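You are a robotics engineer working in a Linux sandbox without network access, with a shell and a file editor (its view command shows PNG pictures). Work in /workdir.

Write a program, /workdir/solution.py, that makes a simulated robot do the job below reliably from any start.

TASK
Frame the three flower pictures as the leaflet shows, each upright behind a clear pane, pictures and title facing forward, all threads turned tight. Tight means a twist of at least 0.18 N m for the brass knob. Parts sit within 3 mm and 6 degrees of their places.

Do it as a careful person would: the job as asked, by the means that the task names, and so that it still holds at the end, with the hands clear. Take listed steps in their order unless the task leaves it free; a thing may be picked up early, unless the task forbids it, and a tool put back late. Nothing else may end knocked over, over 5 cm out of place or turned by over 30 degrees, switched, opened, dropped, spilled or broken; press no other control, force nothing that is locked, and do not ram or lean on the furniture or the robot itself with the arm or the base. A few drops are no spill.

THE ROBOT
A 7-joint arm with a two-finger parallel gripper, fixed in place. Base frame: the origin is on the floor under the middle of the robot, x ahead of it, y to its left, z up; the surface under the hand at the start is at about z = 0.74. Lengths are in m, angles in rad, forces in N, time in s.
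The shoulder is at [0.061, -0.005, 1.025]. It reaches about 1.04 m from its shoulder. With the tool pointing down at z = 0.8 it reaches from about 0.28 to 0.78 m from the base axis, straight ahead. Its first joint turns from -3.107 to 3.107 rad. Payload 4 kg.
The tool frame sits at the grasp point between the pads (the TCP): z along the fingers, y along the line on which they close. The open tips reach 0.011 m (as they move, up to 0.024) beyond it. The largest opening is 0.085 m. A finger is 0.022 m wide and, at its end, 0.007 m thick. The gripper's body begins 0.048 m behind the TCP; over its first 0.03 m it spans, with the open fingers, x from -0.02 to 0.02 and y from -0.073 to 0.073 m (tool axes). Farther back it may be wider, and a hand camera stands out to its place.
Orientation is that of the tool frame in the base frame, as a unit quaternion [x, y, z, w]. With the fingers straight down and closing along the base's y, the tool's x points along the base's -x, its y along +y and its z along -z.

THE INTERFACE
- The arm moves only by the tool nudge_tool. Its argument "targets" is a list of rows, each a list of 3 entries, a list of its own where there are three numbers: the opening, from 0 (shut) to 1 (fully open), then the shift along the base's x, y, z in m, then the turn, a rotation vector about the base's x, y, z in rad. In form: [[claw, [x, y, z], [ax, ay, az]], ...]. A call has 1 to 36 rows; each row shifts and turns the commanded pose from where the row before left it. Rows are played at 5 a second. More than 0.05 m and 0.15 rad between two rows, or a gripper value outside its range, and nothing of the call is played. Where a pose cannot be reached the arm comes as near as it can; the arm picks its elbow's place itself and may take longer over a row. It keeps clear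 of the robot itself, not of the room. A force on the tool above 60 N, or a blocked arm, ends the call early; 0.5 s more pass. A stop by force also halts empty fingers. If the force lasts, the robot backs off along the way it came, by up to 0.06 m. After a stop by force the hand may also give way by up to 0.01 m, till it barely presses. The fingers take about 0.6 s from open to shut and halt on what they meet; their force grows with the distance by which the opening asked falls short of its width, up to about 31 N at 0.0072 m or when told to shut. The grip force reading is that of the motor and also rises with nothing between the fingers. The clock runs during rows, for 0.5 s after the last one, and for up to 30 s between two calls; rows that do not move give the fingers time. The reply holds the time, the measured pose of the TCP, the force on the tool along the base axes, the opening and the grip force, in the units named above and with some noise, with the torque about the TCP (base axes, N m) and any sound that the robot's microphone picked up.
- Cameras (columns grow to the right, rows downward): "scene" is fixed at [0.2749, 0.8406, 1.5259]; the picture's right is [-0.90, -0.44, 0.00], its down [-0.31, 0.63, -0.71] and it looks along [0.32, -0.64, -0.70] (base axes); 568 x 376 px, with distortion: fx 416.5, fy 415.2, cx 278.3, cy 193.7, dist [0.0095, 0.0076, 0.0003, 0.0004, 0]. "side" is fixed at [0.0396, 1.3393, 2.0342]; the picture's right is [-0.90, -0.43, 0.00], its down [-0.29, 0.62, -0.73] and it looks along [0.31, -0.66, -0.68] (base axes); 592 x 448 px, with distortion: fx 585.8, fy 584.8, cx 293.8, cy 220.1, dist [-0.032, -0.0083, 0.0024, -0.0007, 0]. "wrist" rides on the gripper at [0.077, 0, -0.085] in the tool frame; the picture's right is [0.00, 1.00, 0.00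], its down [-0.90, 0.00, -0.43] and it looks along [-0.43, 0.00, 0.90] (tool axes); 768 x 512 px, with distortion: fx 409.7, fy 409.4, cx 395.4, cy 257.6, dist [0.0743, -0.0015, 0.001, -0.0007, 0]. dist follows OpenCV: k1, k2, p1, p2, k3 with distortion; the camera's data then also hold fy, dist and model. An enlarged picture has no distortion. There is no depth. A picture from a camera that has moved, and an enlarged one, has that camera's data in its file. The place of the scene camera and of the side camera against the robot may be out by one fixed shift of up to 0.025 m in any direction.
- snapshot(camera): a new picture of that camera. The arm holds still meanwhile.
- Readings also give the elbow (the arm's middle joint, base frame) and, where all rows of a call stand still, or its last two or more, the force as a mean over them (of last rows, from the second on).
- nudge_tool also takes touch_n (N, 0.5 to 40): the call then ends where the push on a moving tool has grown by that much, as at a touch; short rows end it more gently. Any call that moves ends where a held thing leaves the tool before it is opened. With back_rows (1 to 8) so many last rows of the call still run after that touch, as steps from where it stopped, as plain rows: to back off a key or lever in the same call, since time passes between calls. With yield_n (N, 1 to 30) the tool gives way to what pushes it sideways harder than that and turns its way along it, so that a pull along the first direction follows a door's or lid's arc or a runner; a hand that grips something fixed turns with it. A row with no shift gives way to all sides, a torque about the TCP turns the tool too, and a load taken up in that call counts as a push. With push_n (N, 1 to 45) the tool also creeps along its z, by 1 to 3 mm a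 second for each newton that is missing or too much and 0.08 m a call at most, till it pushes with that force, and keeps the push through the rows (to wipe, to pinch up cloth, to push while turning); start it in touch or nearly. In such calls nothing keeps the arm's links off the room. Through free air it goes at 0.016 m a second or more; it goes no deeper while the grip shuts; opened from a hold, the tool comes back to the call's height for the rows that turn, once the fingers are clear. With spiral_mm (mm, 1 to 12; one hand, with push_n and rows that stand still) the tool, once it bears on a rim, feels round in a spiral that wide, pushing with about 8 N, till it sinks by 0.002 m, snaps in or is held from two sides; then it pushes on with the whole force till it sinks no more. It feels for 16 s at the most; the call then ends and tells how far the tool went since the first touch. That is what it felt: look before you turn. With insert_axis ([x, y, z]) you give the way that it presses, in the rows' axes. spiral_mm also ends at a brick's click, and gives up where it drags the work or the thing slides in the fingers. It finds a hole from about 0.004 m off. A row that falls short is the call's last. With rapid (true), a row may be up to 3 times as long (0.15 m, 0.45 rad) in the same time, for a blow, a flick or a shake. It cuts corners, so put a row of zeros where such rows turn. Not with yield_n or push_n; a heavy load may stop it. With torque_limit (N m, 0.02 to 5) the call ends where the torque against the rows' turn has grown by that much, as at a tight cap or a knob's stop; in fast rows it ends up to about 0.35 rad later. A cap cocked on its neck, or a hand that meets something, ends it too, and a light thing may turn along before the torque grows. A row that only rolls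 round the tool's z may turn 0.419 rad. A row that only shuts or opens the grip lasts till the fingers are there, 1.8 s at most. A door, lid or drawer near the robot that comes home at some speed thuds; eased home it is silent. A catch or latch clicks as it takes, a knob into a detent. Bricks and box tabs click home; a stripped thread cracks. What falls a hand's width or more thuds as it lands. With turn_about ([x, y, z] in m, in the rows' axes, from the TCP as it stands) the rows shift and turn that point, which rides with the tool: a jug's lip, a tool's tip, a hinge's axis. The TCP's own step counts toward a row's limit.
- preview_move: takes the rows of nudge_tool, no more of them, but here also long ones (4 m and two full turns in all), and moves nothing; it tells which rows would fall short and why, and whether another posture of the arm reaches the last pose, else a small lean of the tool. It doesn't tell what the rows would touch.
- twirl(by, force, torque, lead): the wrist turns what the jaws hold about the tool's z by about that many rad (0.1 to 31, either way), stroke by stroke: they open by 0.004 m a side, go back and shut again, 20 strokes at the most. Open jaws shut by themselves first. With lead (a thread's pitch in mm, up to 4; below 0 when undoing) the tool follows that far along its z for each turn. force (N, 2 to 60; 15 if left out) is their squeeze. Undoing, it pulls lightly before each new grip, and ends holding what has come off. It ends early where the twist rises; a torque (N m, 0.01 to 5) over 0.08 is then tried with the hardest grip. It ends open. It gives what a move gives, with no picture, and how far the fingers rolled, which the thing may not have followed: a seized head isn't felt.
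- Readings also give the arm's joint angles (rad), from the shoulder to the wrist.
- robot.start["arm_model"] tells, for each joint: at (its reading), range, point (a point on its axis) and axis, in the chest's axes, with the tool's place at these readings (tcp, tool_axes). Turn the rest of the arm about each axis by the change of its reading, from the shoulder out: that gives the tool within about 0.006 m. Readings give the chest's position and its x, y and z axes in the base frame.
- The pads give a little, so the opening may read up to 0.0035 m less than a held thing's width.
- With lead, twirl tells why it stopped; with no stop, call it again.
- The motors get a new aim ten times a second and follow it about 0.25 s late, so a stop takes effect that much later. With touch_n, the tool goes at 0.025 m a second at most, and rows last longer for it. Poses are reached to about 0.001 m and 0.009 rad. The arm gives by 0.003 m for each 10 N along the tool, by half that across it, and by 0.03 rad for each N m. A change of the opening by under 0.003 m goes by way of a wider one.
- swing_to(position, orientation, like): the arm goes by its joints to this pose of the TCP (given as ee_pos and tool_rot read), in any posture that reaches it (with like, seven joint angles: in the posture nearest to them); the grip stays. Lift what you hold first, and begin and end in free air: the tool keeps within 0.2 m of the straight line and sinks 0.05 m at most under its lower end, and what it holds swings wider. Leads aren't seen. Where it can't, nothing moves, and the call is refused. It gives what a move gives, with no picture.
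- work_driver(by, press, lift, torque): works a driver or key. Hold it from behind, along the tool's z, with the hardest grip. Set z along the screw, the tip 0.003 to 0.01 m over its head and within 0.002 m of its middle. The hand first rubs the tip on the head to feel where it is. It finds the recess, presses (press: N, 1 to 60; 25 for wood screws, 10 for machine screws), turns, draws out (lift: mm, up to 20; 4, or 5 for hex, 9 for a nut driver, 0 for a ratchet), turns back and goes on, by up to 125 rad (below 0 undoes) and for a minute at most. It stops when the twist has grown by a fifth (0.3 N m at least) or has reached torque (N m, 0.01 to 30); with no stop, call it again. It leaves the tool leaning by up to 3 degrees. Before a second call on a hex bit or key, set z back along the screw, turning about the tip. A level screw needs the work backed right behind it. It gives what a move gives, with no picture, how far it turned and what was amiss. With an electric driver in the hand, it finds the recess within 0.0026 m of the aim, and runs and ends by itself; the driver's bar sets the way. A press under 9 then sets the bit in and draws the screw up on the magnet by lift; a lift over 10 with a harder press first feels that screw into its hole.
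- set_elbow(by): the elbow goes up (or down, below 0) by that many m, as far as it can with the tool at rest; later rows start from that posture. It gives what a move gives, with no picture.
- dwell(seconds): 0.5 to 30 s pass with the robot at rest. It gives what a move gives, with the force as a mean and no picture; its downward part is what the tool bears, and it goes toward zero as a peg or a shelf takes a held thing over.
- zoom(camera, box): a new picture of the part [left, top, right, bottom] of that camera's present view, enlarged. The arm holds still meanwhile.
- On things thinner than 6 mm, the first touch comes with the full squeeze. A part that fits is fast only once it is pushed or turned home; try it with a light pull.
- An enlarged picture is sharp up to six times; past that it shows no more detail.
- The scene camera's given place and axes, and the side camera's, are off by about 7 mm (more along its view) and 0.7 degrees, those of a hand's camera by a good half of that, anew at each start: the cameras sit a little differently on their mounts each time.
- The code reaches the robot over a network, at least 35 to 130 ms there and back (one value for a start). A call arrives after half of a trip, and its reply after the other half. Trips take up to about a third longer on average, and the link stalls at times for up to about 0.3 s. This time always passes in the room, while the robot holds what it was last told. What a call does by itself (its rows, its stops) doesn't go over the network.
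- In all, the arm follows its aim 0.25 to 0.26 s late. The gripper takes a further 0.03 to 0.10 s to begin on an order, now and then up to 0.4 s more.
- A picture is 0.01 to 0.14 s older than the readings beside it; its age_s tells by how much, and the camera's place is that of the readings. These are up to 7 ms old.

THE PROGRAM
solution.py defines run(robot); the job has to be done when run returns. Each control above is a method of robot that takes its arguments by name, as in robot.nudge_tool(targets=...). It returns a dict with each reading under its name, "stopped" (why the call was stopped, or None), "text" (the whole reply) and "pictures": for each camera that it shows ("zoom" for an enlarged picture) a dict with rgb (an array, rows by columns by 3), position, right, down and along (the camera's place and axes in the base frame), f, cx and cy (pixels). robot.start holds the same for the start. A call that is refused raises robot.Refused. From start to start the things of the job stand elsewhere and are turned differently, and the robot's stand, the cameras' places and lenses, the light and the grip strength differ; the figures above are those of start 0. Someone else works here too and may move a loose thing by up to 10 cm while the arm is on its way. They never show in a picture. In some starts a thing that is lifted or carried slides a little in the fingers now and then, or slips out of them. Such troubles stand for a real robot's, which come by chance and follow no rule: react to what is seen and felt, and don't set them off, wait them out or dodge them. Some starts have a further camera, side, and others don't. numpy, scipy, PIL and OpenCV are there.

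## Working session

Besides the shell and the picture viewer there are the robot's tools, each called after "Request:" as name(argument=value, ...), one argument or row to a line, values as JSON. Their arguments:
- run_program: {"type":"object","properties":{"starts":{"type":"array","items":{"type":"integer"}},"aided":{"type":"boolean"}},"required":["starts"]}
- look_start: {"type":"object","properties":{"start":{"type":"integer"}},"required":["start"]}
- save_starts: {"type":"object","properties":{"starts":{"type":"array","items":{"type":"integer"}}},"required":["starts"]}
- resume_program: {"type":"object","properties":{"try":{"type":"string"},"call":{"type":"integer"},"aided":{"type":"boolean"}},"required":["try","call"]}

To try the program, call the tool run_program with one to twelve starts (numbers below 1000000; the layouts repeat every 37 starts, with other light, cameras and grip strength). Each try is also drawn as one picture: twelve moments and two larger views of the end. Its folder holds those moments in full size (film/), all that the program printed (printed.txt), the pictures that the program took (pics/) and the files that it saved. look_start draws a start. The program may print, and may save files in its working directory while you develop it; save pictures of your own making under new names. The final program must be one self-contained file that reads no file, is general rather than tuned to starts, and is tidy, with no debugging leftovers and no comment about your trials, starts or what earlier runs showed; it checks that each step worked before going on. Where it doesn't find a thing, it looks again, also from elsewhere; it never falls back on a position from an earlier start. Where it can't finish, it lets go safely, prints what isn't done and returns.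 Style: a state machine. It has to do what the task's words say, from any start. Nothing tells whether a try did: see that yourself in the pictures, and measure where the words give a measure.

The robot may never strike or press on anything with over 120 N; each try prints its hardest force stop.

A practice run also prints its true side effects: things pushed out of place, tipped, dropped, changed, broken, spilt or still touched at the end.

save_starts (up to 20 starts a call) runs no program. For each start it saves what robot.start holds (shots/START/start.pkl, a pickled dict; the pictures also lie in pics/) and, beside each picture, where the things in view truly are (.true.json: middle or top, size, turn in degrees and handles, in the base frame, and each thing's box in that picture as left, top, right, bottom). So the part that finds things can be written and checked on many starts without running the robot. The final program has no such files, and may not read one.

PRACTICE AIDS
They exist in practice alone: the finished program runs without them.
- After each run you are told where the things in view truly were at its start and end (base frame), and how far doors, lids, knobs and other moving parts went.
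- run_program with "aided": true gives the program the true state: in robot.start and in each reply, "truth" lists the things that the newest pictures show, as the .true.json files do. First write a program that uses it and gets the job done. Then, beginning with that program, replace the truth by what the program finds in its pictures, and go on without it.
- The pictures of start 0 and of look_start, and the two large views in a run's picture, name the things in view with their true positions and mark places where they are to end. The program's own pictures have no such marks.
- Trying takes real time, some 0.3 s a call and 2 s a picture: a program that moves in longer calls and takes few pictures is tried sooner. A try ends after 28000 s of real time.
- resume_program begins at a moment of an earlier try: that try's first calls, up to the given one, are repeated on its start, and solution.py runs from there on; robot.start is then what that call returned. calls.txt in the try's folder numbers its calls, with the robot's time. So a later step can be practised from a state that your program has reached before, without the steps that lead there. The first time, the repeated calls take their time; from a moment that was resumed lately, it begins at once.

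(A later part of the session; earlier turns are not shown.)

```bash
cd /workdir && sed -n 1,260p src/e_room.py
```

```text
# ---------------------------------------------------------------------------------- finding the board and the leaflet

BOARD_LEVEL = 0.752     # about; the survey measures it
BOARD_MIDDLE = np.array([(BOARD_SPAN[0] + BOARD_SPAN[1]) / 2, 0])


def find_board(views, shoulder):
    """The board's rough pose and how well it matches: a warm board on a cool table, with a dark foot on it."""
    cell = 0.008
    x, y, _ = plane(pose(), 0, BOARD_MIDDLE, (0.195, 0.435), cell).transpose(2, 0, 1)
    pattern = np.zeros((*x.shape, 3), np.float32)
    for (x0, x1, y0, y1), tint in ((BOARD_SPAN, (0.3, 0.66, -0.13)), (FOOT_SPAN, (-0.3, 0.5, 0.2))):
        pattern[(x > x0) & (x < x1) & (y > y0) & (y < y1)] = tint
    points = plane(pose(), BOARD_LEVEL, shoulder[:2] + (0.4, 0), (1.05, 1.05), cell)
    total, count = 0, 0
    for view in views:
        tints, seen = tints_at(view, points)
        total, count = total + tints * seen[..., None], count + seen[..., None]
    image = total / np.maximum(count, 1)
    image = (image - np.median(image[count[..., 0] > 0], axis=0)) * (count > 0)
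    weights = np.array([0.4, 1, 2], np.float32)
    image, size = np.clip(image * weights, -0.7, 0.7).astype(np.float32), np.array(image.shape[1::-1])
    best = (0.0, pose())
    for degrees in range(0, 360, 2):
        back = cv2.getRotationMatrix2D(((size - 1) / 2).tolist(), degrees, 1)
        turned = cv2.warpAffine(image, back, size.tolist(), flags=cv2.INTER_LINEAR | cv2.WARP_INVERSE_MAP)
        _, match, _, corner = cv2.minMaxLoc(cv2.matchTemplate(turned, pattern * weights, cv2.TM_CCOEFF_NORMED))
        column, row = back @ (*(corner + (np.array(x.shape[::-1]) - 1) / 2), 1)
        board = shifted(turn(Z, degrees), points[0, 0] + (row * cell, column * cell, 0)) @ pose((*-BOARD_MIDDLE, 0))
        if match > best[0] and apply(inverse(board), shoulder)[0] < BOARD_SPAN[0]:
            best = (match, board)
    return best


def find_leaflet(views, board):
    """The leaflet's pose in the board's frame and by how much its white margin stands out."""
    x0, x1, y0, y1 = LEAFLET_SPAN
    rims = [np.vstack([np.linspace((a, c, 0), (b, d, 0), 10) for a, b, c, d in (
        (x0 + 0.02, x1 - 0.02, y0 - out, y0 - out), (x0 + 0.02, x1 - 0.02, y1 + out, y1 + out),
        (x0 - out, x0 - out, y0 + 0.02, y1 - 0.02), (x1 + out, x1 + out, y0 + 0.02, y1 - 0.02))])
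        for out in (-0.006, 0.007)]
    shifts = plane(pose(), 0, (BOARD_SPAN[1] + 0.11, 0), (0.12, 0.25), 0.006).reshape(-1, 1, 3)
    best = (-np.inf, pose())
    for degrees in range(-30, 31, 2):
        lean, total, count = turn(Z, degrees) @ LEAFLET_LEAN, 0, 0
        for view in views:
            (inner, seen), (outer, too) = (tints_at(view, apply(board, apply(lean, rim) + shifts)) for rim in rims)
            total, count = total + np.clip(inner - outer, -0.3, 0.3)[..., 0] * (seen & too), count + (seen & too)
        contrast = (total / np.maximum(count, 1)).mean(1)
        if contrast.max() > best[0]:
            best = (contrast.max(), shifted(lean, shifts[contrast.argmax(), 0]))
    return best


# ---------------------------------------------------------------------------------- the table top

SEEN = 0.55             # the share of its outline that must lie on edges for a thing to count as seen
CLEARLY_SEEN = 0.75
READ = 0.8              # how well a front must match
IN_STAND = [0.001, 0.002, 0.0003, 0.002, 0.005, 0.005]      # by how much a thing may be off: shifts, then turns
ON_TABLE = [0.004, 0.004, 0.0003, 0.002, 0.002, 0.03]
ON_ITS_FACE = [0.0003, 0.002, 0.002, 0.02, 0.003, 0.003]
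REGION = dict(middle=(-0.05, 0), reach=(0.28, 0.50))    # where on the table parts are looked for


@dataclass(eq=False)
class Part:
    kind: Kind
    pose: np.ndarray
    place: Place = None     # set once the part sits in it
    unread: bool = False    # for a sheet whose front has not been seen, so that its top is not known

    @property
    def solid(self):
        return self.kind.solid.at(self.pose)

    @property
    def in_stand(self):
        return bool(self.kind.stands) and abs(self.pose[2, 2]) > 0.99


def extent(kind, where):
    """Half of the part's length along each axis of the frame in which its pose is given."""
    if kind is KNOB and where[2, 2] < 0.7:
        return np.array([0.015, 0.0125, 0.012])
    return np.abs(where[:3, :3]) @ kind.size / 2


def rests(kind, lie, spot):
    """How a part may rest about a spot of the board's frame: flat on board or table, or aslant over the board's edge."""
    half = extent(kind, lie)
    corners = Boxes.of_size(2 * half).at(spot).corners()[0, :, :2]
    beyond = np.c_[BOARD_SPAN[::2] - corners, corners - BOARD_SPAN[1::2]]
    edge = beyond.max(0).argmax()
    flat, overhang, poses = shifted(spot, half[2] * Z) @ lie, beyond[:, edge].max(), []
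    if beyond.mean(0).max() < 0.006:
        poses.append(flat)
    if beyond.min(0).max() > -0.012:
        poses.append(shifted(flat, TABLE_LEVEL * Z))
    if overhang > 0.016 and beyond[:, edge].min() < 0 and kind is not KNOB:
        outward = (-X, -Y, X, Y)[edge]
        hinge = pose(spot[:3, 3] - beyond[:, edge].mean() * outward)
        poses.append(hinge @ turn(np.cross(Z, outward), np.degrees(np.arcsin(-TABLE_LEVEL / overhang))) @ inverse(hinge) @ flat)
    return poses


def look_alikes(kind, where):
    """This pose and those near it: a sheet may lean in its slot, and a lying post has many parallel edges."""
    if kind.stands and abs(where[2, 2]) > 0.99:
        sole = pose(kind.lower_end * np.sign(where[2, 2]))
        return [where @ sole @ turn(Y, lean) @ inverse(sole) for lean in (0, -2, 2, -4, 4)]
    if kind is not POST or abs(where[2, 2]) > 0.5:
        return [where]
    rolled = where @ turn(Z, 90)
    rolled = shifted(rolled, (extent(kind, rolled) - extent(kind, where)) * Z)
    return [shifted(lying, aside * np.cross(Z, where[:3, 2])) for lying in (where, rolled) for aside in (0, -0.004, 0.004, -0.008, 0.008)]


def likeness(stuff, tints):
    """From -1 to 1: how much these tints, taken against the board's, look like the stuff."""
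    _, warmth, purple = np.moveaxis(tints, -1, 0)
    amount = (purple + 0.27 * warmth) / 0.15 if stuff == "walnut" else np.minimum(warmth / 0.5, -purple / 0.25)
    return 2 * np.clip(amount, 0, 1) - 1


def picture_match(view, where, blockers, front):
    """Up to 1: how well the colours on the front of a sheet match those of a picture."""
    z, y = np.meshgrid(np.linspace(0.042, -0.042, 36), np.linspace(0.038, -0.038, 30), indexing="ij")
    points = apply(where, np.stack([0 * y - 0.0015, y, z], -1))
    seen = view.sees(points.reshape(-1, 3), view.hand + blockers.apart_from(where)).reshape(6, 6, 5, 6).all((1, 3))
    if seen.mean() < 0.6:
        return 0.0
    patches = tints_at(view, points)[0].reshape(6, 6, 5, 6, 3).mean((1, 3))[seen][:, 1:]
    patches -= patches.mean(0)
    return patches.ravel() @ unit((front[seen] - front[seen].mean(0)).ravel()) / np.hypot(np.linalg.norm(patches), 0.3)


def title_match(view, where, blockers):
    """Up to 1: how much the front of the plate is mottled with letters along its upper half, and plain below."""
    z, y = np.meshgrid((0.0053, 0.0038, 0.0023, -0.0033, -0.0043, -0.0053), np.linspace(0.027, -0.027, 108), indexing="ij")
    points = apply(where, np.stack([0 * y - 0.0015, y, z], -1))
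    seen = view.sees(points.reshape(-1, 3), view.hand + blockers.apart_from(where)).reshape(2, -1)
    if seen[0].mean() < 0.5:
        return 0.0
    light = tints_at(view, points)[0][..., 0]
    ripple = np.abs(light - cv2.blur(light, (13, 1))).reshape(2, -1)
    letters, below = (np.median(band[visible]) if visible.mean() > 0.5 else 0.0 for band, visible in zip(ripple, seen))
    return letters / np.hypot(letters, 0.008 + below)


class Room:
    """What is known of the things on the table."""

    def __init__(self, board, leaflet):
        self.board = self.foot = board
        self.leaflet = leaflet      # in the board's frame
        self.tint = None            # the board's
        self.parts = []
        self.unknown = []           # poses of sheets in stands that have not been told apart yet
        self.doubtful = []          # parts that were not seen well enough
        self.tried = []             # places to which a part has been brought
        self.tumbled = set()        # the kinds of which a part has been dropped
        self.random = np.random.default_rng(0)

    def things(self, without=None):
        """All that stands on the board or the table."""
        leaflet = LEAFLET.solid.grown(0.009).at(self.board @ self.leaflet)
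        return sum((p.solid for p in self.parts if p is not without), FOOT_BODY.at(self.foot) + leaflet)

    def obstacles(self, without=None):
        return GROUND.at(self.board) + (STANDS.at(self.board) + self.things(without)).grown(0.001)

    def blockers(self, without=None, frame=True):
        """What hides edges."""
        ground = (GROUND[1:] + STANDS).grown(-0.001).at(self.board)
        return sum((p.solid for p in self.parts if p is not without and p.kind is not PANE and (frame or not p.place)),
                   ground + FOOT_BODY.grown(-0.0008).at(self.foot) if frame else ground)

    def masks(self):
        """What hides the ground or could be taken for a part."""
        things = STANDS.at(self.board) + FOOT_BODY.at(self.foot) + LEAFLET.solid.at(self.board @ self.leaflet)
        things = sum((FERN.solid.at(where) for where in self.unknown), things)
        return sum((p.solid for p in self.parts if p.kind is not PANE), things).grown(0.0015)

    def missing(self):
        return Counter(place.kind for place in PLACES) - Counter(part.kind for part in self.parts)

    def target(self, place):
        return self.foot @ place.pose

    def unfilled(self):
        return [place for place in PLACES if all(part.place is not place for part in self.parts)]

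    def loose(self, *kinds):
        return [part for part in self.parts if part.kind in kinds and part.place is None]

    def before(self, place):
        """The room as it will be when the first place of this kind has its turn."""
        room, turn_of = copy.copy(self), [p.kind for p in PLACES].index(place.kind)
        room.parts = [Part(p.kind, self.target(p), p) for p in PLACES[:turn_of]] + self.loose(*(p.kind for p in PLACES[turn_of:]))
        return room

    def level(self, where):
        """The board's axes at a pose's position."""
        return pose(where[:3, 3], self.board[:3, :3])

    def faces_away(self, where):
        """Whether the front of a sheet at this pose is turned down or away from the robot."""
        return where[:3, 0] @ (Z - self.board[:3, 0]) > 0.5

    # Measuring the board and the foot.

    def measure(self, views):
        """Fits the board, the foot and the wrist camera's mounting; gives the share seen."""
        where, _ = fit_outline(PLAIN_FIXTURE, self.board, views, [0.01] * 3 + [0.0005, 0.0005, 0.03],
                               [0.014, 0.01, 0.008, 0.006, 0.004, 0.003, 0.002, 0.0015],
                               mount_spread=[0.004] * 3 + [0.005] * 3)
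        self.board, share = fit_outline(FIXTURE, where, views, [0.003] * 3 + [0.0005, 0.0005, 0.005],
                                        [0.0015, 0.001, 0.001], mount_spread=[0.002] * 3 + [0.003] * 3)
        self.foot, leaflet = self.board, self.board @ self.leaflet
        leaflet, seen = fit_outline(LEAFLET, leaflet, views, [0.01, 0.01, 0.001, 0.005, 0.02, 0.03],
                                    [0.014, 0.01, 0.006, 0.004, 0.003, 0.002], self.blockers(), self.level(leaflet))
        note("leaflet", seen, off(self.board @ self.leaflet, leaflet, self.level(leaflet)))
        if seen > CLEARLY_SEEN:
            self.leaflet = inverse(self.board) @ leaflet
        samples = [tints_at(view, plane(self.board, 0, BOARD_MIDDLE, (0.16, 0.4), 0.01), self.masks()) for view in views]
        self.tint = np.median(np.vstack([tints[seen] for tints, seen in samples]), axis=0)
        return share

    def frame(self):
        """The foot with the parts that sit on it, as one shape."""
        places = [p.place for p in self.parts if p.place and p.kind is not PANE]
        outlines = [p.kind.outline + np.r_[p.pose[:3, 3], 0, 0, 0, 0] for p in places if p.kind.stuff == "walnut"]
        return Shape(np.vstack([FOOT.outline, *outlines]), sum((p.kind.solid.at(p.pose) for p in places), FOOT.solid))

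    def fit_foot(self, views, tries=1):
        """The foot's pose and the share seen; after the first try it is sought ever farther from where it was."""
        frame, blockers, fits = self.frame(), self.blockers(frame=False), []
        spread = np.array([0.005, 0.005, 0, 0, 0, 0.03])
        for far in np.linspace(0, 3, tries):
            start = max(fits, key=lambda fit: fit[1])[0] if len(fits) % 2 else self.foot
            reaches = ([0.01, 0.006, 0.004] if far else []) + [0.003, 0.002, 0.001]
            fits.append(fit_outline(frame, start @ twist(far * spread * self.random.uniform(-1, 1, 6)), views, spread, reaches, blockers))
            if fits[-1][1] > CLEARLY_SEEN:
                break
        where, share = max(fits, key=lambda fit: fit[1])
        return fit_outline(Shape(FOOT.outline, frame.solid), where, views, spread / 5, [0.001] * 2, blockers)[0], share

    def slide_to(self, where):
        """How far the outer rods would move if the foot went to this pose."""
        return max(np.linalg.norm(apply(where, y * Y) - apply(self.foot, y * Y)) for y in (-ROD_Y, ROD_Y))

    def move_foot(self, where):
        for part in self.parts:
            if part.place:
                part.pose = where @ inverse(self.foot) @ part.pose
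        self.foot = where

    # Finding parts.
```

```bash
cd /workdir && sed -n 260,520p src/e_room.py
```

```text
    def take_stock(self, views, thorough, focus):
        """Adds the missing parts that the views show. A thorough search makes do with fainter signs."""
        self.doubtful, least_share = [], 0.5 if thorough else 0.68
        self.find_standing(views)
        self.find_placed(views, least_share)
        for kind in (RAIL, POST, KNOB):
            if kind in self.missing():
                self.find_lying(kind, views, least_share)
        for kind in (*FRONTS, PANE, PLATE, RAIL, POST):
            if kind in self.missing() and len(views) >= (14 if focus is None else 4 if kind.stands else 6):
                self.find_fallen(kind, views, thorough, focus)

    def refit(self, part, view):
        """The pose of a loose part that is seen from near, and the share seen."""
        def fit(start):
            flat = part.kind.stands and not part.in_stand
            return fit_outline(part.kind, start, [view], ON_ITS_FACE if flat else IN_STAND if part.in_stand else ON_TABLE,
                               [0.004, 0.003, 0.002, 0.001, 0.001], self.blockers(part), None if flat else self.level(start))

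        seen, share = fit(part.pose)
        if share < 0.65:
            other, better = max(map(fit, look_alikes(part.kind, part.pose)), key=lambda found: found[1])
            note("other?", share, better, off(seen, other, self.level(seen)))
            if better > share + 0.18:
                return other, better
        return seen, share

    def fit_upright(self, kind, start, views, without=None):
        """Fits a part that stands about so, and may sit too high."""
        return fit_outline(kind, start, views, [0.001, 0.001, 0.004, 0.01, 0.01, 0.03], [0.003, 0.002, 0.001, 0.001],
                           self.blockers(without))

    def find_placed(self, views, least_share):
        """A part that was lost on the way to its place may sit in it, or be stuck part of the way in."""
        for place in self.tried:
            if place.kind in self.missing() and place in self.unfilled():
                kind, target = place.kind, self.target(place)
                fits = [self.fit_upright(kind, shifted(target, rise * Z), views) for rise in np.arange(0, place.entry + 0.003, 0.005)]
                where, share = max(fits, key=lambda fit: fit[1] + 0.15 * place.seats(target, fit[0]))
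                note("placed?", kind.name, round(share, 2), off(target, where))
                shows = self.front(kind, where, views)[0] > READ if kind in FRONTS else kind is not PANE or share > 0.68
                if len(views) > 1 and shows and share > least_share and np.linalg.norm((where - target)[:2, 3]) < 0.004:
                    self.parts.append(Part(kind, target, place) if place.seats(target, where) else Part(kind, where))

    def free_stands(self, kind, without=None):
        poses = [self.board @ pose((x, y, kind.size[2] / 2)) for x, y in kind.stands]
        return [where for where in poses if all(distance(where, p.pose) > 0.015 for p in self.parts if p is not without)]

    def standing(self, kind, views):
        """For each stand that is not known to be taken: the pose of such a sheet in it, and whether one shows there."""
        blockers, fits = self.blockers(), []
        for stand in self.free_stands(kind):
            leans = [fit_outline(kind, start, views, IN_STAND, [0.002, 0.0015, 0.001], blockers) for start in look_alikes(kind, stand)]
            where, _ = max(leans, key=lambda fit: fit[1] - 0.5 * angle(fit[0], stand))
            fits.append((best_share(kind, where, views, blockers), where))
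        note("standing", kind.name, [(round(share, 2), round(float(np.degrees(angle(w, self.board))))) for share, w in fits])
        return [(where, share > 0.45) for share, where in sorted(fits, key=lambda fit: -fit[0])]

    def find_standing(self, views):
        """Pictures are told by their fronts; once they are all known, the other sheets of their size are panes."""
        sought = self.missing().keys() - self.tumbled
        if PLATE in sought:
            self.parts += [Part(PLATE, where) for where, shows in self.standing(PLATE, views) if shows]
        sheets = self.standing(PANE, views) if sought & {PANE, *FRONTS} else []
        matches = [(*self.front(kind, where, views), kind, where) for where, _ in sheets for kind in FRONTS if kind in sought]
        note("fronts", [(round(float(m[0]), 2), m[2].name[:4]) for m in sorted(matches, key=lambda match: -match[0])[:5]])
        for match, turned, kind, where in sorted(matches, key=lambda found: -found[0]):
            if match > READ and kind in self.missing():
                self.parts.append(Part(kind, turned))
                sheets = [sheet for sheet in sheets if sheet[0] is not where]
        self.unknown = [where for where, shows in sheets if shows]
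        if PANE in sought and not self.missing().keys() & FRONTS.keys():
            self.parts += [Part(PANE, where) for where in self.unknown[:self.missing()[PANE]]]
            self.unknown = []

    def front(self, kind, where, views):
        """How well, up to 1, the views show this kind's front on a sheet, and the sheet's pose turned to suit it."""
        blockers, best = self.blockers(), (0.0, where)
        for turned, view in itertools.product(where @ np.array(HALF_TURNS), views):
            if -turned[:3, 0] @ unit(view.eye - turned[:3, 3]) > (0.45 if kind is PLATE else 0.2):
                match = title_match(view, turned, blockers) if kind is PLATE else picture_match(view, turned, blockers, FRONTS[kind])
                best = max(best, (match, turned), key=lambda found: found[0])
        return best

    def likely_spots(self, kind, lie, views):
        """Where in the board's frame, and turned how, the views show a patch of the part's stuff and size."""
        cell, half, masks = 0.003, extent(kind, lie), self.masks()
        points, total, count = plane(pose(), half[2], cell=cell, **REGION), 0, 0
        for view in views:
            tints, seen = tints_at(view, apply(self.board, points), masks)
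            total, count = total + likeness(kind.stuff, tints - self.tint) * seen, count + seen
        image = (total / np.maximum(count, 1)).astype(np.float32)
        offsets = plane(pose(), 0, (0, 0), [np.hypot(*half[:2]) + 0.016] * 2, cell)
        turns = [turn(Z, degrees) for degrees in np.linspace(0, 180, round(8 + 500 * half[:2].max()), endpoint=False)]
        scores = []
        for yaw in turns:
            beyond = (np.abs(apply(inverse(yaw), offsets)[..., :2]) - half[:2]).max(-1)
            inner, ring = beyond < 0, (beyond > 0.004) & (beyond < 0.014)
            scores.append(cv2.filter2D(image, -1, np.float32(inner / inner.sum() - 0.5 * ring / ring.sum()),
                                       borderType=cv2.BORDER_CONSTANT))
        score, yaws = np.max(scores, axis=0), np.argmax(scores, axis=0)
        peaks = np.argwhere((score == cv2.dilate(score, np.ones((11, 11)))) & (score > 0.4))
        return [(score[i, j], shifted(turns[yaws[i, j]], points[i, j] * (1, 1, 0))) for i, j in peaks]

    def looks_like(self, kind, where, views):
        """From -1 to 1: how much the views show the part's stuff along its middle."""
        axis = np.eye(3)[kind.size.argmax()] * kind.size.max()
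        middle = circle(0.008 * Z, 0.007, 15)[:, :3] if kind is KNOB else np.linspace(-0.4 * axis, 0.4 * axis, 15)
        points, masks, values = apply(where, middle), self.masks(), []
        for view in views:
            tints = view.sample(view.log, view.project(points)[None])[0] @ TINTS
            values += list(likeness(kind.stuff, tints - self.tint)[view.sees(points, masks + view.hand)])
        return sum(values) / (len(values) + 3)

    def find_lying(self, kind, views, least_share):
        spots = [(score, lie, spot) for lie in kind.lies for score, spot in self.likely_spots(kind, lie, views)]
        fits = []
        for score, lie, spot in sorted(spots, key=lambda found: -found[0])[:20]:
            spins = range(0, 360, 45) if kind is KNOB and lie[2, 2] < 0.7 else [0]
            for start in (self.board @ rest for degrees in spins for rest in rests(kind, lie, spot @ turn(Z, degrees))):
                if any(share > CLEARLY_SEEN and not kind.solid.at(where).clear_of(kind.solid.at(start), 0)
                       for where, share in fits) or self.looks_like(kind, start, views) < 0.1:
                    continue
                fits.append(self.fit_lying(kind, start, views, [0.008, 0.006, 0.004, 0.003, 0.002, 0.001]))
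                note("  cand", kind.name, round(float(score), 2), apply(inverse(self.board), start[:3, 3]), start[2, :3], round(fits[-1][1], 2), off(start, fits[-1][0], self.level(start)), self.looks_like(kind, start, views), self.looks_like(kind, fits[-1][0], views)) if LOUD else 0
        for where, share in sorted(fits, key=lambda fit: -fit[1]):
            if share > 0.4 and kind in self.missing() and kind.solid.at(where).gap(self.obstacles()[2:]) > -0.012 \
                    and self.looks_like(kind, where, views) > 0.3:
                where, share = max((self.fit_lying(kind, start, views, [0.003, 0.002, 0.001, 0.001])
                                    for start in look_alikes(kind, where)), key=lambda fit: fit[1])
                share = (share + best_share(kind, where, views, self.blockers())) / 2
                note("found" if share > least_share else "weak", kind.name, round(share, 2), apply(inverse(self.board), where[:3, 3]))
                (self.parts if share > least_share else self.doubtful).append(Part(kind, where))

    def fit_lying(self, kind, start, views, reaches):
        """Fits a part that rests about so. One that lies flat stays flat."""
        aslant = 0.3 < np.abs(start[:3, :3].T @ self.board[:3, 2]).max() < 0.9999 and kind is not KNOB
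        spread = [0.006, 0.006] + ([0.003, 0.1, 0.1] if aslant else [0, 0, 0]) + [0.004 / extent(kind, start).max()]
        return fit_outline(kind, start, views, spread, reaches, self.blockers(), self.level(start))

    def find_fallen(self, kind, views, thorough, focus):
        """Looks for a part that has come to rest anyhow. A front that does not show is taken to face away."""
        near = self.board[:3, 3] if focus is None else focus
        patch = plane(self.level(pose(near)), 0, (0, 0), (0.1, 0.1), 0.05).reshape(-1, 3)
        views = sorted(views[-8:], key=lambda view: -view.sees(patch, view.hand).sum())[:6]
        opaque = sum((p.solid.grown(0.001) for p in self.parts if p.kind is not PANE and not thorough), NO_BOXES)
        starts = self.likely_poses(kind, [EdgeMap(view, opaque) for view in views], near, 0.55 if focus is None else 0.3)
        things, blockers, fits, fronted = self.things(), self.blockers(), [], len(kind.alike) == 1
        slots = [self.target(place) for place in self.unfilled() if kind.stands and place.kind.stands is kind.stands]
        for start in starts + slots + self.free_stands(kind):
            if all(distance(start, fit[3]) > 0.005 for fit in fits):
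                where, share = fit_outline(kind, start, views, [0.004] * 3 + [0.06] * 3, [0.005, 0.003, 0.002, 0.001, 0.001], blockers)
                solid, apart = kind.solid.at(where), all(distance(where, p.pose) > 0.008 for p in self.parts)
                if apart and solid.gap(things) > -0.0045 and solid.gap(self.obstacles()) < 0.002:
                    match, turned = self.front(kind, where, views) if fronted and share > 0.4 else (0.0, where)
                    share = (share + best_share(kind, where, views, blockers)) / 2
                    borne_out = match > READ or self.has_colour(kind, where, views)
                    fits.append((borne_out, share + 0.18 * (borne_out and kind in FRONTS or match > READ), match > READ, turned))
        note("fallen", kind.name, [(int(b), round(float(s), 2), int(m), apply(inverse(self.board), w[:3, 3]), w[2, :3].round(2)) for b, s, m, w in sorted(fits, key=lambda fit: -fit[1])[:2]])
        if fits:
            borne_out, share, read, where = max(fits, key=lambda fit: fit[1] + 0.1 * fit[0])
            if not read:
                eye = np.mean([view.eye for view in views], axis=0)
                where = max(where @ np.array(HALF_TURNS), key=lambda a: fronted * a[:3, 0] @ (eye - a[:3, 3]) + a[2, 2])
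            part = Part(kind, where, unread=fronted and not read)
            (self.parts if borne_out and share > (0.63 if thorough else 0.68) else self.doubtful).append(part)

    def has_colour(self, kind, where, views):
        """Whether the views show a wooden part's stuff at this pose, or a picture's back: plain, and paler than the board."""
        if kind not in FRONTS:
            return kind.stuff != "walnut" or self.looks_like(kind, where, views) > 0.3
        points, blockers = plane(where @ turn(Y, 90), 0, (0, 0), (0.048, 0.032), 0.008), self.blockers()
        for view in views:
            seen = view.sees(points.reshape(-1, 3), view.hand + blockers)
            if seen.mean() > 0.5 and abs(where[:3, 0] @ unit(view.eye - where[:3, 3])) > 0.25:
                hues = (tints_at(view, points)[0] - self.tint).reshape(-1, 3)[seen, 1:]
                hue = np.median(hues, axis=0)
                if np.mean(np.abs(hues - hue).max(1) < 0.07) > 0.95 and -0.3 < hue[0] < -0.05:
                    return True
        return False

    def likely_poses(self, kind, maps, near, reach):
        """Rough poses of a part with one of the straight edges in the views on a broad face, the best first."""
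        things, ground = self.things(), GROUND.grown(-0.003).at(self.board)
        edges = edges_in_space(maps, self.board[2, 3] + np.arange(TABLE_LEVEL, 0.18, 0.003), (0.018, kind.size.max() + 0.004),
                               lambda points: np.linalg.norm((points - near)[:, :2], axis=1) < reach)
        known, found = (things + STANDS.at(self.board)).grown(0.002), []
        edges = [edge[1:] for edge in edges if known.hold(np.linspace(*edge[1:], 5)).mean() < 0.7][:80 if kind.stands else 40]
        eye = np.mean([edge_map.view.eye for edge_map in maps], axis=0)
        for (start, stop), facing in itertools.product(edges, {POST: [pose(), turn(Z, 90)], RAIL: [turn(Y, 90)]}.get(kind, [pose()])):
            size = 2 * extent(kind, facing)
            faces = faces_along(size, start, stop)
            faces = faces[~ground.hold(face_corners(size, faces).reshape(-1, 3)).reshape(-1, 4).any(1)]
            support = face_support(maps, size, faces)
            for best in np.argsort(-support)[:40]:
                behind = np.sign(faces[best, :3, 0] @ (faces[best, :3, 3] - eye)) * (size[0] / 2 - 0.0015)
                where = faces[best] @ pose(behind * X) @ facing
                if kind.solid.at(where).gap(things) > -0.0045:
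                    found.append((support[best], where))
                    break
        return [where for _, where in sorted(found, key=lambda item: -item[0])[:25]]

    def loose_near(self, part):
        """The part and the loose ones that lie round it."""
        return [part] + [p for p in self.parts if p is not part and not p.place and not p.kind.stands
                         and np.linalg.norm((p.pose - part.pose)[:2, 3]) < 0.1]

    def hiding_places(self, focus):
        """Patches worth looking at for the missing parts: their middles, normals and weights."""
        missing, patches = self.missing(), []
        if missing.keys() - {PANE, PLATE, *FRONTS} or focus is not None:
            for point in plane(self.board, 0.015, cell=0.03, **REGION).reshape(-1, 3):
                outside = np.abs(apply(inverse(self.board), point)[:2] - BOARD_MIDDLE) - (0.2, 0.41)
                near = 0 if focus is None else 8 * np.exp(-np.sum((point - focus)[:2] ** 2) / 0.12 ** 2)
                patches.append((point, Z, (1 if outside.max() < 0 else 0.2) + near))
        patches += [(corner, Z, 40) for part in self.doubtful if part.kind in missing
                    for corner in part.kind.solid.at(shifted(part.pose, 0.002 * Z)).corners().reshape(-1, 3)[:8]]
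        patches += [(corner, Z, 30) for place in self.unfilled() if place.kind in missing and place in self.tried
                    for corner in place.kind.solid.at(shifted(self.target(place), 0.002 * Z)).corners()[0, 1::2]]
        stands = [where for kind in missing if kind.stands for where in self.free_stands(kind)]
        for where, side, y, z in itertools.product(stands, (-1, 1), (-0.03, 0.03), (-0.03, 0.04)):
            patches.append((apply(where, np.array([side * 0.003, y, z])), side * where[:3, 0], 12 if side < 0 else 1))
        return [np.array(column) for column in zip(*patches)]

    # Places for putting a part down.

    def spots(self, part):
        """Free stands or free places on the board, each with a cost."""
        kind, obstacles, found = part.kind, self.obstacles(part)[2:], []
        low, high = np.array(BOARD_SPAN[::2]) + 0.008, np.array(BOARD_SPAN[1::2]) - 0.008
        random, rests = np.random.default_rng(0), kind.lies if kind.stands else kind.alike
        for _ in range(2500):
            rest = turn(Z, 15 * random.integers(24)) @ rests[random.integers(len(rests))]
            half = extent(kind, rest)
            xy = random.uniform(low, high)
            if (xy - half[:2] > low).all() and (xy + half[:2] < high).all():
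                spot = self.board @ shifted(rest, (*xy, half[2]))
                gap = kind.solid.at(spot).gap(obstacles)
                if gap > 0.012:
                    found.append((spot, 15 * (0.03 - gap)))
            if len(found) == 120:
                break
        if not kind.stands:
            return found
        turns = HALF_TURNS if kind is PANE or part.unread else HALF_TURNS[:2]
        return [(spot, cost + 1.5) for spot, cost in found] \
            + [(where @ turned, 0.0) for where in self.free_stands(kind, part) for turned in turns]

    def brinks(self, part):
        """Poses from which a sheet that is let go falls over onto a free place, with its front up."""
        hinges = [(pose(part.kind.size / 2 * (1, 0, end)), 65 * end) for end in (-1, 1)]
        return [(spot @ hinge @ turn(Y, degrees) @ inverse(hinge), cost)
                for spot, cost in self.spots(part) if spot[2, 0] < -0.9 for hinge, degrees in hinges]
```

```bash
cd /workdir && cat src/f_plan.py
```

```text
# ---------------------------------------------------------------------------------- planning

STANDOFF = 0.07         # from here the hand looks at a part before it goes in
LIFT = 0.03
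NARROW_PLAY = 0.006     # for the fingers, where a part lies close to something
REGRASP_COST = 1.5
EARLY_COST = 1.0
SHALLOW_COST = 4        # a shallow grip gives way easily, so the camera had better see the sheet's lower end
OPEN_GROUND = (-0.13, 0)     # on the board, before the foot
TROUBLE_COST = 1.2      # of a pose of the tool like one at which a step has failed


@dataclass(eq=False)
class Transfer:
    """One pick and put: with the part seen as turned by alike, the hand takes it by grasp and brings it to target."""
    part: Part
    alike: np.ndarray
    grasp: Grasp
    target: np.ndarray
    place: Place            # None where the part is only put down
    fall: float
    cost: float

    @property
    def pick(self):
        return self.part.pose @ self.alike @ self.grasp.tool

    @property
    def entry(self):
        return self.place.entry if self.place else self.part.kind.slot_depth * (abs(self.target[2, 2]) > 0.99)


def topples(where):
    """Whether a part that is put down so will fall over."""
    return np.abs(where[2, :3]).max() < 0.95


def backed(tool, by):
    return tool @ pose(-by * Z)


class Planner:
    """Chooses among the grasps for one part."""

    def __init__(self, arm, room, part, troubles=(), grasps=None):
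        self.arm, self.room, self.part, self.kind, self.troubles = arm, room, part, part.kind, troubles
        self.obstacles = room.obstacles(part)
        self.grasps = grasps or self.kind.grasps
        self.tools = np.array([g.tool for g in self.grasps])
        self.costs = np.array([g.cost for g in self.grasps])
        self.shallow = np.array([g.press > 0 for g in self.grasps])
        self.checked = {}

    def strain(self, where, rise, among=slice(None)):
        tools = where @ self.tools[among]
        strain = np.max([self.arm.strain(t) for t in (tools, backed(tools, STANDOFF), pose(rise * Z) @ tools)], axis=0)
        return strain + sum(TROUBLE_COST * ((np.abs(tools - trouble) * (1, 1, 1, 8)).max((1, 2)) < 0.2)
                            for trouble in self.troubles)

    def has_room(self, where, index):
        """Whether the hand can come and go for this grasp."""
        key = (where.tobytes(), index)
        if key not in self.checked:
            grasp = self.grasps[index]
            tool, spare = where @ grasp.tool, 0.4 * (grasp.play - NARROW_PLAY)
            poses = [backed(tool, by) for by in (0, 0.02, 0.045, STANDOFF)] + [shifted(tool, LIFT * Z)]
            self.checked[key] = (hand(grasp.width, spare).at(tool).clear_of(self.obstacles, 0.0012)
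                                 and hand(grasp.opening, spare).at(poses).clear_of(self.obstacles, 0.0012)
                                 and hand(grasp.opening, 0.001).at(grasp.tool).clear_of(self.kind.solid, 0.0012))
        return self.checked[key]

    def endings(self, place):
        """The grasps that can set the part into its place, the best first: their indices, costs and the part's falls."""
        target = self.room.target(place)
        costs = self.costs + self.kind.tilt_cost([g.tilt for g in self.grasps]) * (1 + SHALLOW_COST * self.shallow) \
            + self.strain(target, place.entry + 0.035)
        falls = np.full(len(costs), np.inf)
        for index in np.flatnonzero(np.isfinite(costs)):
            falls[index] = next((fall for fall in np.arange(0, self.kind.fall + 0.001, 0.004)
                                 if self.has_room(shifted(target, (fall - 0.002) * Z), index)), np.inf)
        costs += 8 * falls
        indices = np.argsort(costs)[:np.isfinite(costs).sum()]
        return indices, costs[indices], falls[indices]

    def best(self, where, indices, costs):
        """The cheapest of these grasps with which the part can be taken from where: (cost, alike, rank)."""
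        totals = np.array([costs + self.strain(where @ alike, LIFT, indices) for alike in self.kind.alike])
        for flat in np.argsort(totals, axis=None)[:np.isfinite(totals).sum()]:
            which, rank = np.unravel_index(flat, totals.shape)
            if self.has_room(where @ self.kind.alike[which], indices[rank]):
                return totals[which, rank], self.kind.alike[which], rank
        return np.inf, None, None

    def transfer(self, place):
        """The next pick and put towards the place: straight there, or by way of a spot for a new grip."""
        indices, costs, falls = self.endings(place)
        cost, alike, rank = self.best(self.part.pose, indices, costs)
        straight = None if alike is None else Transfer(self.part, alike, self.grasps[indices[rank]],
                                                       self.room.target(place), place, falls[rank], cost)
        if cost < costs.min(initial=np.inf) + REGRASP_COST:
            return straight
        return self.detour(self.onward(place), cost) or straight

    def onward(self, place):
        """A function that tells what it costs to bring the part from a spot to its place, or the least that it can."""
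        indices, costs, _ = self.endings(place)

        def cost(spot, least):
            if least:
                return min(np.min(costs + self.strain(spot @ alike, LIFT, indices), initial=np.inf) for alike in self.kind.alike)
            return self.best(spot, indices, costs)[0]
        return cost

    def detour(self, onward, limit=np.inf, spots=None):
        """The pick and put to the spot that is best with the cost of going on from it, if that is under the limit."""
        strains = self.strain(self.part.pose, LIFT)
        firsts = np.array([i for i in np.flatnonzero(np.isfinite(strains)) if self.has_room(self.part.pose, i)], int)
        options, chosen = [], None
        for spot, extra in (spots or self.room.spots(self.part)) if len(firsts) else ():
            first = self.costs[firsts] + strains[firsts] + self.strain(spot, LIFT, firsts) + REGRASP_COST + extra
            if self.kind.stands and abs(spot[2, 2]) > 0.99:
                up = spot[2] @ self.tools[firsts]
                first += SHALLOW_COST * self.shallow[firsts] * self.kind.tilt_cost(np.degrees(np.arctan2(up[:, 0], -up[:, 2])), 2)
            options.append((first.min() + onward(spot, True), first, spot))
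        for bound, first, spot in sorted(options, key=lambda option: option[0])[:80]:
            if bound >= limit - 0.1:
                break
            rank = next((r for r in np.argsort(first)[:np.isfinite(first).sum()] if self.has_room(spot, firsts[r])), None)
            total = np.inf if rank is None else first[rank] + onward(spot, False)
            if total < limit:
                limit, chosen = total, Transfer(self.part, pose(), self.grasps[firsts[rank]], spot, None, 0.0, total)
        return chosen

    def parking(self):
        """The best spot for putting the part down with the first grasp, and how far it will fall there."""
        options = sorted(((extra + self.strain(spot, LIFT)[0] + 2 * distance(spot, self.arm.pose), spot)
                          for spot, extra in self.room.spots(self.part)), key=lambda option: option[0])
        for fall, (cost, spot) in itertools.product((0.0, 0.005, 0.012, 0.02), options):
            if np.isfinite(cost) and self.has_room(shifted(spot, fall * Z), 0):
                return spot, fall
        raise Setback(f"there is no room for the {self.kind.name}")


@functools.cache
def shallow_grasps(kind):
    """Grasps for a sheet that lies on something: the leading corners of the pads only just take its side edges."""
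    half, width, grasps = kind.size[2] / 2, kind.size[1], []
    edge = np.arange(-half, half, 0.0005)[:, None] * Z
    points = [(z * Z, 0) for z in (half - 0.012, half - 0.018, 0, 0.018 - half, 0.012 - half)]
    for grasp, depth in itertools.product(grasps_across(Y, width, points, ((0, 0),)), (0.003, 0.0002, -0.0008)):
        along, _, inward = grasp.tool[0, :3]
        if abs(inward) < 0.6 or grasp.tilt % 10:
            continue
        tool = shifted(grasp.tool, (depth - 0.011 * abs(along)) * np.sign(inward) * X)
        x, _, z = apply(inverse(tool), edge).T
        contact = 0.0005 * np.sum((np.abs(x) < 0.011) & (z < tip_reach(width) + max(0.0015 - depth, 0) / abs(inward)))
        if contact >= 0.0025:
            grasps.append(Grasp(tool, width, grasp.tilt, 1 + 0.003 / contact - 150 * depth, NARROW_PLAY, 0.0055 - depth))
    return grasps


@functools.cache
def pinches(kind):
    """Grasps for a sheet that leans on something: across its thickness, at a corner or the middle of an edge."""
    points = [((kind.size / 2 - 0.01) * (0, y, z), 2.5) for y in (-1, 0, 1) for z in (-1, 0, 1) if y or z]
    return [replace(grasp, tilt=np.inf, play=play, cost=grasp.cost + 0.01 / play) for play in (0.016, NARROW_PLAY)
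            for grasp in grasps_across(X, kind.size[0], points, ((0.002, 0),), step=15)]


def awkward_grasps(part):
    """For a part that the usual grasps cannot get at: narrow ones, and ones that only serve to take it elsewhere."""
    kind = part.kind
    grasps = [replace(grasp, play=NARROW_PLAY, cost=grasp.cost + 1) for grasp in kind.grasps]
    if kind.stands:
        return kind.grasps + grasps + shallow_grasps(kind) + pinches(kind)
    along, up = np.eye(3)[kind.size.argmax()], np.eye(3)[np.abs(part.pose[2, :3]).argmax()]
    if kind not in (RAIL, POST) or along @ up:
        return grasps
    up = up * np.sign(part.pose[2, :3] @ up)
    across = np.cross(along, up)
    length, width, height = (abs(kind.size @ axis) for axis in (along, across, up))
    for cant, side, tilt in itertools.product((0, -9, 9, -17, 17), (1, -1), range(-60, 61, 10)):
        rotation = (turn(along, cant) @ turn(across, tilt))[:3, :3] @ np.column_stack([side * along, side * across, -up])
        down, slant = apply(turn(along, cant), -up), abs(np.sin(np.radians(cant)))
        level = (width * slant + height * up @ down) / 2 - 0.011 * abs(np.sin(np.radians(tilt)))
        for shift, depth, play in itertools.product(np.linspace(-0.3, 0.3, 7), (0.0035, 0.006, 0.009), (NARROW_PLAY, 0.011)):
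            if depth > 0.004 or abs(tilt) <= 10:
                tips = shift * length * along + (level + depth) * down
                cost = 1 + 0.01 / depth + 0.01 / play + 5 * slant + 20 * length * abs(shift) + abs(tilt) / 100
                grasps.append(Grasp(pose(tips - tip_reach(width) * rotation[:, 2], rotation),
                                    width + 0.6 * height * slant, np.inf, cost, play))
    return grasps


def next_transfer(arm, room, place, troubles):
    """The best pick and put towards filling the place. For a sheet that may be one that only leaves it better placed."""
    parts = room.loose(place.kind)
    for awkward in (False, True):
        options = [Planner(arm, room, part, troubles, awkward and awkward_grasps(part)).transfer(place)
                   for part in parts if not part.unread]
        if any(options):
            return min(filter(None, options), key=lambda option: option.cost)

    def prospect(spot, least):
        flat = abs(spot[2, 0])
        return 2.5 if topples(spot) else 3 * flat + 6 * (place.kind is not PANE and room.faces_away(spot))
    options = (Planner(arm, room, part, troubles, awkward_grasps(part)).detour(prospect, spots=room.spots(part) + room.brinks(part))
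               for part in parts if part.kind.stands)
    return next(filter(None, options), None)


def early_transfer(arm, room, troubles):
    """A pick and put for a part that the hand could hardly get at once the frame stands before it, or None."""
    for part in room.loose(RAIL, KNOB):
        place = next(place for place in PLACES if place.kind is part.kind)
        later = Planner(arm, room.before(place), part)
        plan = later.transfer(place)
        transfer = Planner(arm, room, part, troubles).detour(later.onward(place), plan.cost - EARLY_COST if plan else np.inf)
        if transfer is None and plan is None:
            transfer = Planner(arm, room, part, troubles, awkward_grasps(part)).detour(later.onward(place))
        if transfer:
            return transfer
    return None


@dataclass(eq=False)
class Drag:
    """The shut fingers bear on a lying part with the tool at this pose, and slide it by the shift."""
    part: Part
    tool: np.ndarray
    shift: np.ndarray


def next_drag(arm, room, part):
    """The best way to slide a part that cannot be gripped where it lies towards open ground, or None."""
    obstacles, things = room.obstacles(part), room.things(part)
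    top, tip = part.pose[:3, 3] + part.kind.size[np.abs(part.pose[2, :3]).argmax()] / 2 * Z, tip_reach(0)
    tools = np.array([shifted(turn(Z, bearing) @ turn(Y, -tilt) @ pose(rotation=FORWARD) @ pose(-tip * Z), top + (0.002 + tilt / 5000) * Z)
                      for bearing in range(0, 360, 15) for tilt in (0, 20, 35, 50)])
    options = []
    for length, bearing in itertools.product((0.03, 0.06, 0.1, 0.15), range(0, 360, 20)):
        shift = apply(turn(Z, bearing), length * X)
        way = part.kind.solid.at([shifted(part.pose, s * shift + 0.002 * Z) for s in np.linspace(0.2, 1, 9)])
        spot = apply(inverse(room.board), top + shift)[:2]
        if way.clear_of(things, min(part.solid.gap(things), 0.004) - 0.001) and np.all(np.abs(spot - BOARD_MIDDLE) < (0.19, 0.42)):
            blocked = not way.clear_of(obstacles, min(part.solid.gap(obstacles), 0) - 0.002)
            options.append((25 * np.linalg.norm(spot - OPEN_GROUND) + 3 * blocked + room.random.uniform(0, 1), shift))
    for _, shift in sorted(options, key=lambda option: option[0]):
        strains = arm.strain(tools) + arm.strain(pose(shift) @ tools) + arm.strain(pose(0.05 * Z) @ tools)
        for tool in tools[np.argsort(strains)[:np.isfinite(strains).sum()]]:
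            way = [shifted(tool, s * shift + rise * Z) for s in np.linspace(0, 1, 6) for rise in (0.003, 0.05)]
            if hand(0.0, 0.003).at(way).clear_of(obstacles, 0.001):
                return Drag(part, tool, shift)
    return None


# ---------------------------------------------------------------------------------- places to look from

def camera_over(frame, point, away, bearing, tilt):
    """The tool pose from which the wrist camera looks at a point; bearing and tilt are taken in the frame."""
    rotation = (frame @ turn(Z, bearing) @ turn(Y, -tilt))[:3, :3] @ FORWARD
    camera = pose(rotation=rotation) @ CAMERA
    return pose(point - away * camera[:3, 2] - camera[:3, 3], rotation)


def stance(arm, obstacles, frame, point, away, bearing, tilt):
    """The easy pose that comes nearest to looking at a point of the frame in this way."""
    options = []
    for farther, aside, steeper in itertools.product((0, -0.05, 0.05), range(-60, 61, 15), range(-45, 46, 15)):
        tool = camera_over(frame, apply(frame, np.array(point)), away + farther, bearing + aside, tilt - steeper)
        options.append((abs(farther) / 0.1 + abs(aside) / 40 + abs(steeper) / 40 + arm.strain(tool), tool))
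    for cost, tool in sorted(options, key=lambda option: option[0]):
        if np.isfinite(cost) and hand(arm.claw).at(tool).clear_of(obstacles, 0.02):
            return tool
    raise NoWay("there is no place to look from")


def shown(view, points, normals, blockers):
    """Which of these patches a view shows from near enough and squarely enough."""
    rays = view.eye - points
    good = (np.linalg.norm(rays, axis=1) < 0.55) & (np.sum(unit(rays) * normals, 1) > 0.5)
    good &= view.inside(view.project(points), 30)
    good[good] = view.sees(points[good], blockers + view.hand.grown(0.004))
    return good


def vantage(arm, room, obstacles, views, points, normals, weights):
    """The easy pose from which the wrist camera shows most of what the views so far have missed."""
    random, blockers = room.random, room.blockers()
    weights = weights * 0.25 ** sum(shown(view, points, normals, blockers) for view in views)
    ahead, options = unit((room.board[:3, 3] - arm.shoulder)[:2]), []
    for point in points[random.choice(len(points), 400, p=weights / weights.sum())]:
        bearing = np.degrees(np.arctan2(*(point - arm.shoulder)[1::-1])) + random.uniform(-70, 70)
        tool = camera_over(pose(), point, random.uniform(0.25, 0.42), bearing, random.uniform(-15, 75))
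        tool = tool @ pose(-random.uniform(0, 0.1) * X)
        strain, facing = arm.strain(tool), unit((backed(tool, arm.hand_length)[:3, 3] - arm.shoulder)[:2]) @ ahead
        if strain < 1 and facing > 0.3 and hand(arm.claw).at(tool).clear_of(obstacles, 0.02):
            gain = weights[shown(arm.last_view.moved_to(tool), points, normals, blockers)].sum()
            options.append((gain * (1 - 0.4 * strain - 0.3 * distance(tool, arm.pose)), tool))
    if not options:
        raise NoWay("there is no place to look from")
    return max(options, key=lambda option: option[0])[1]
```

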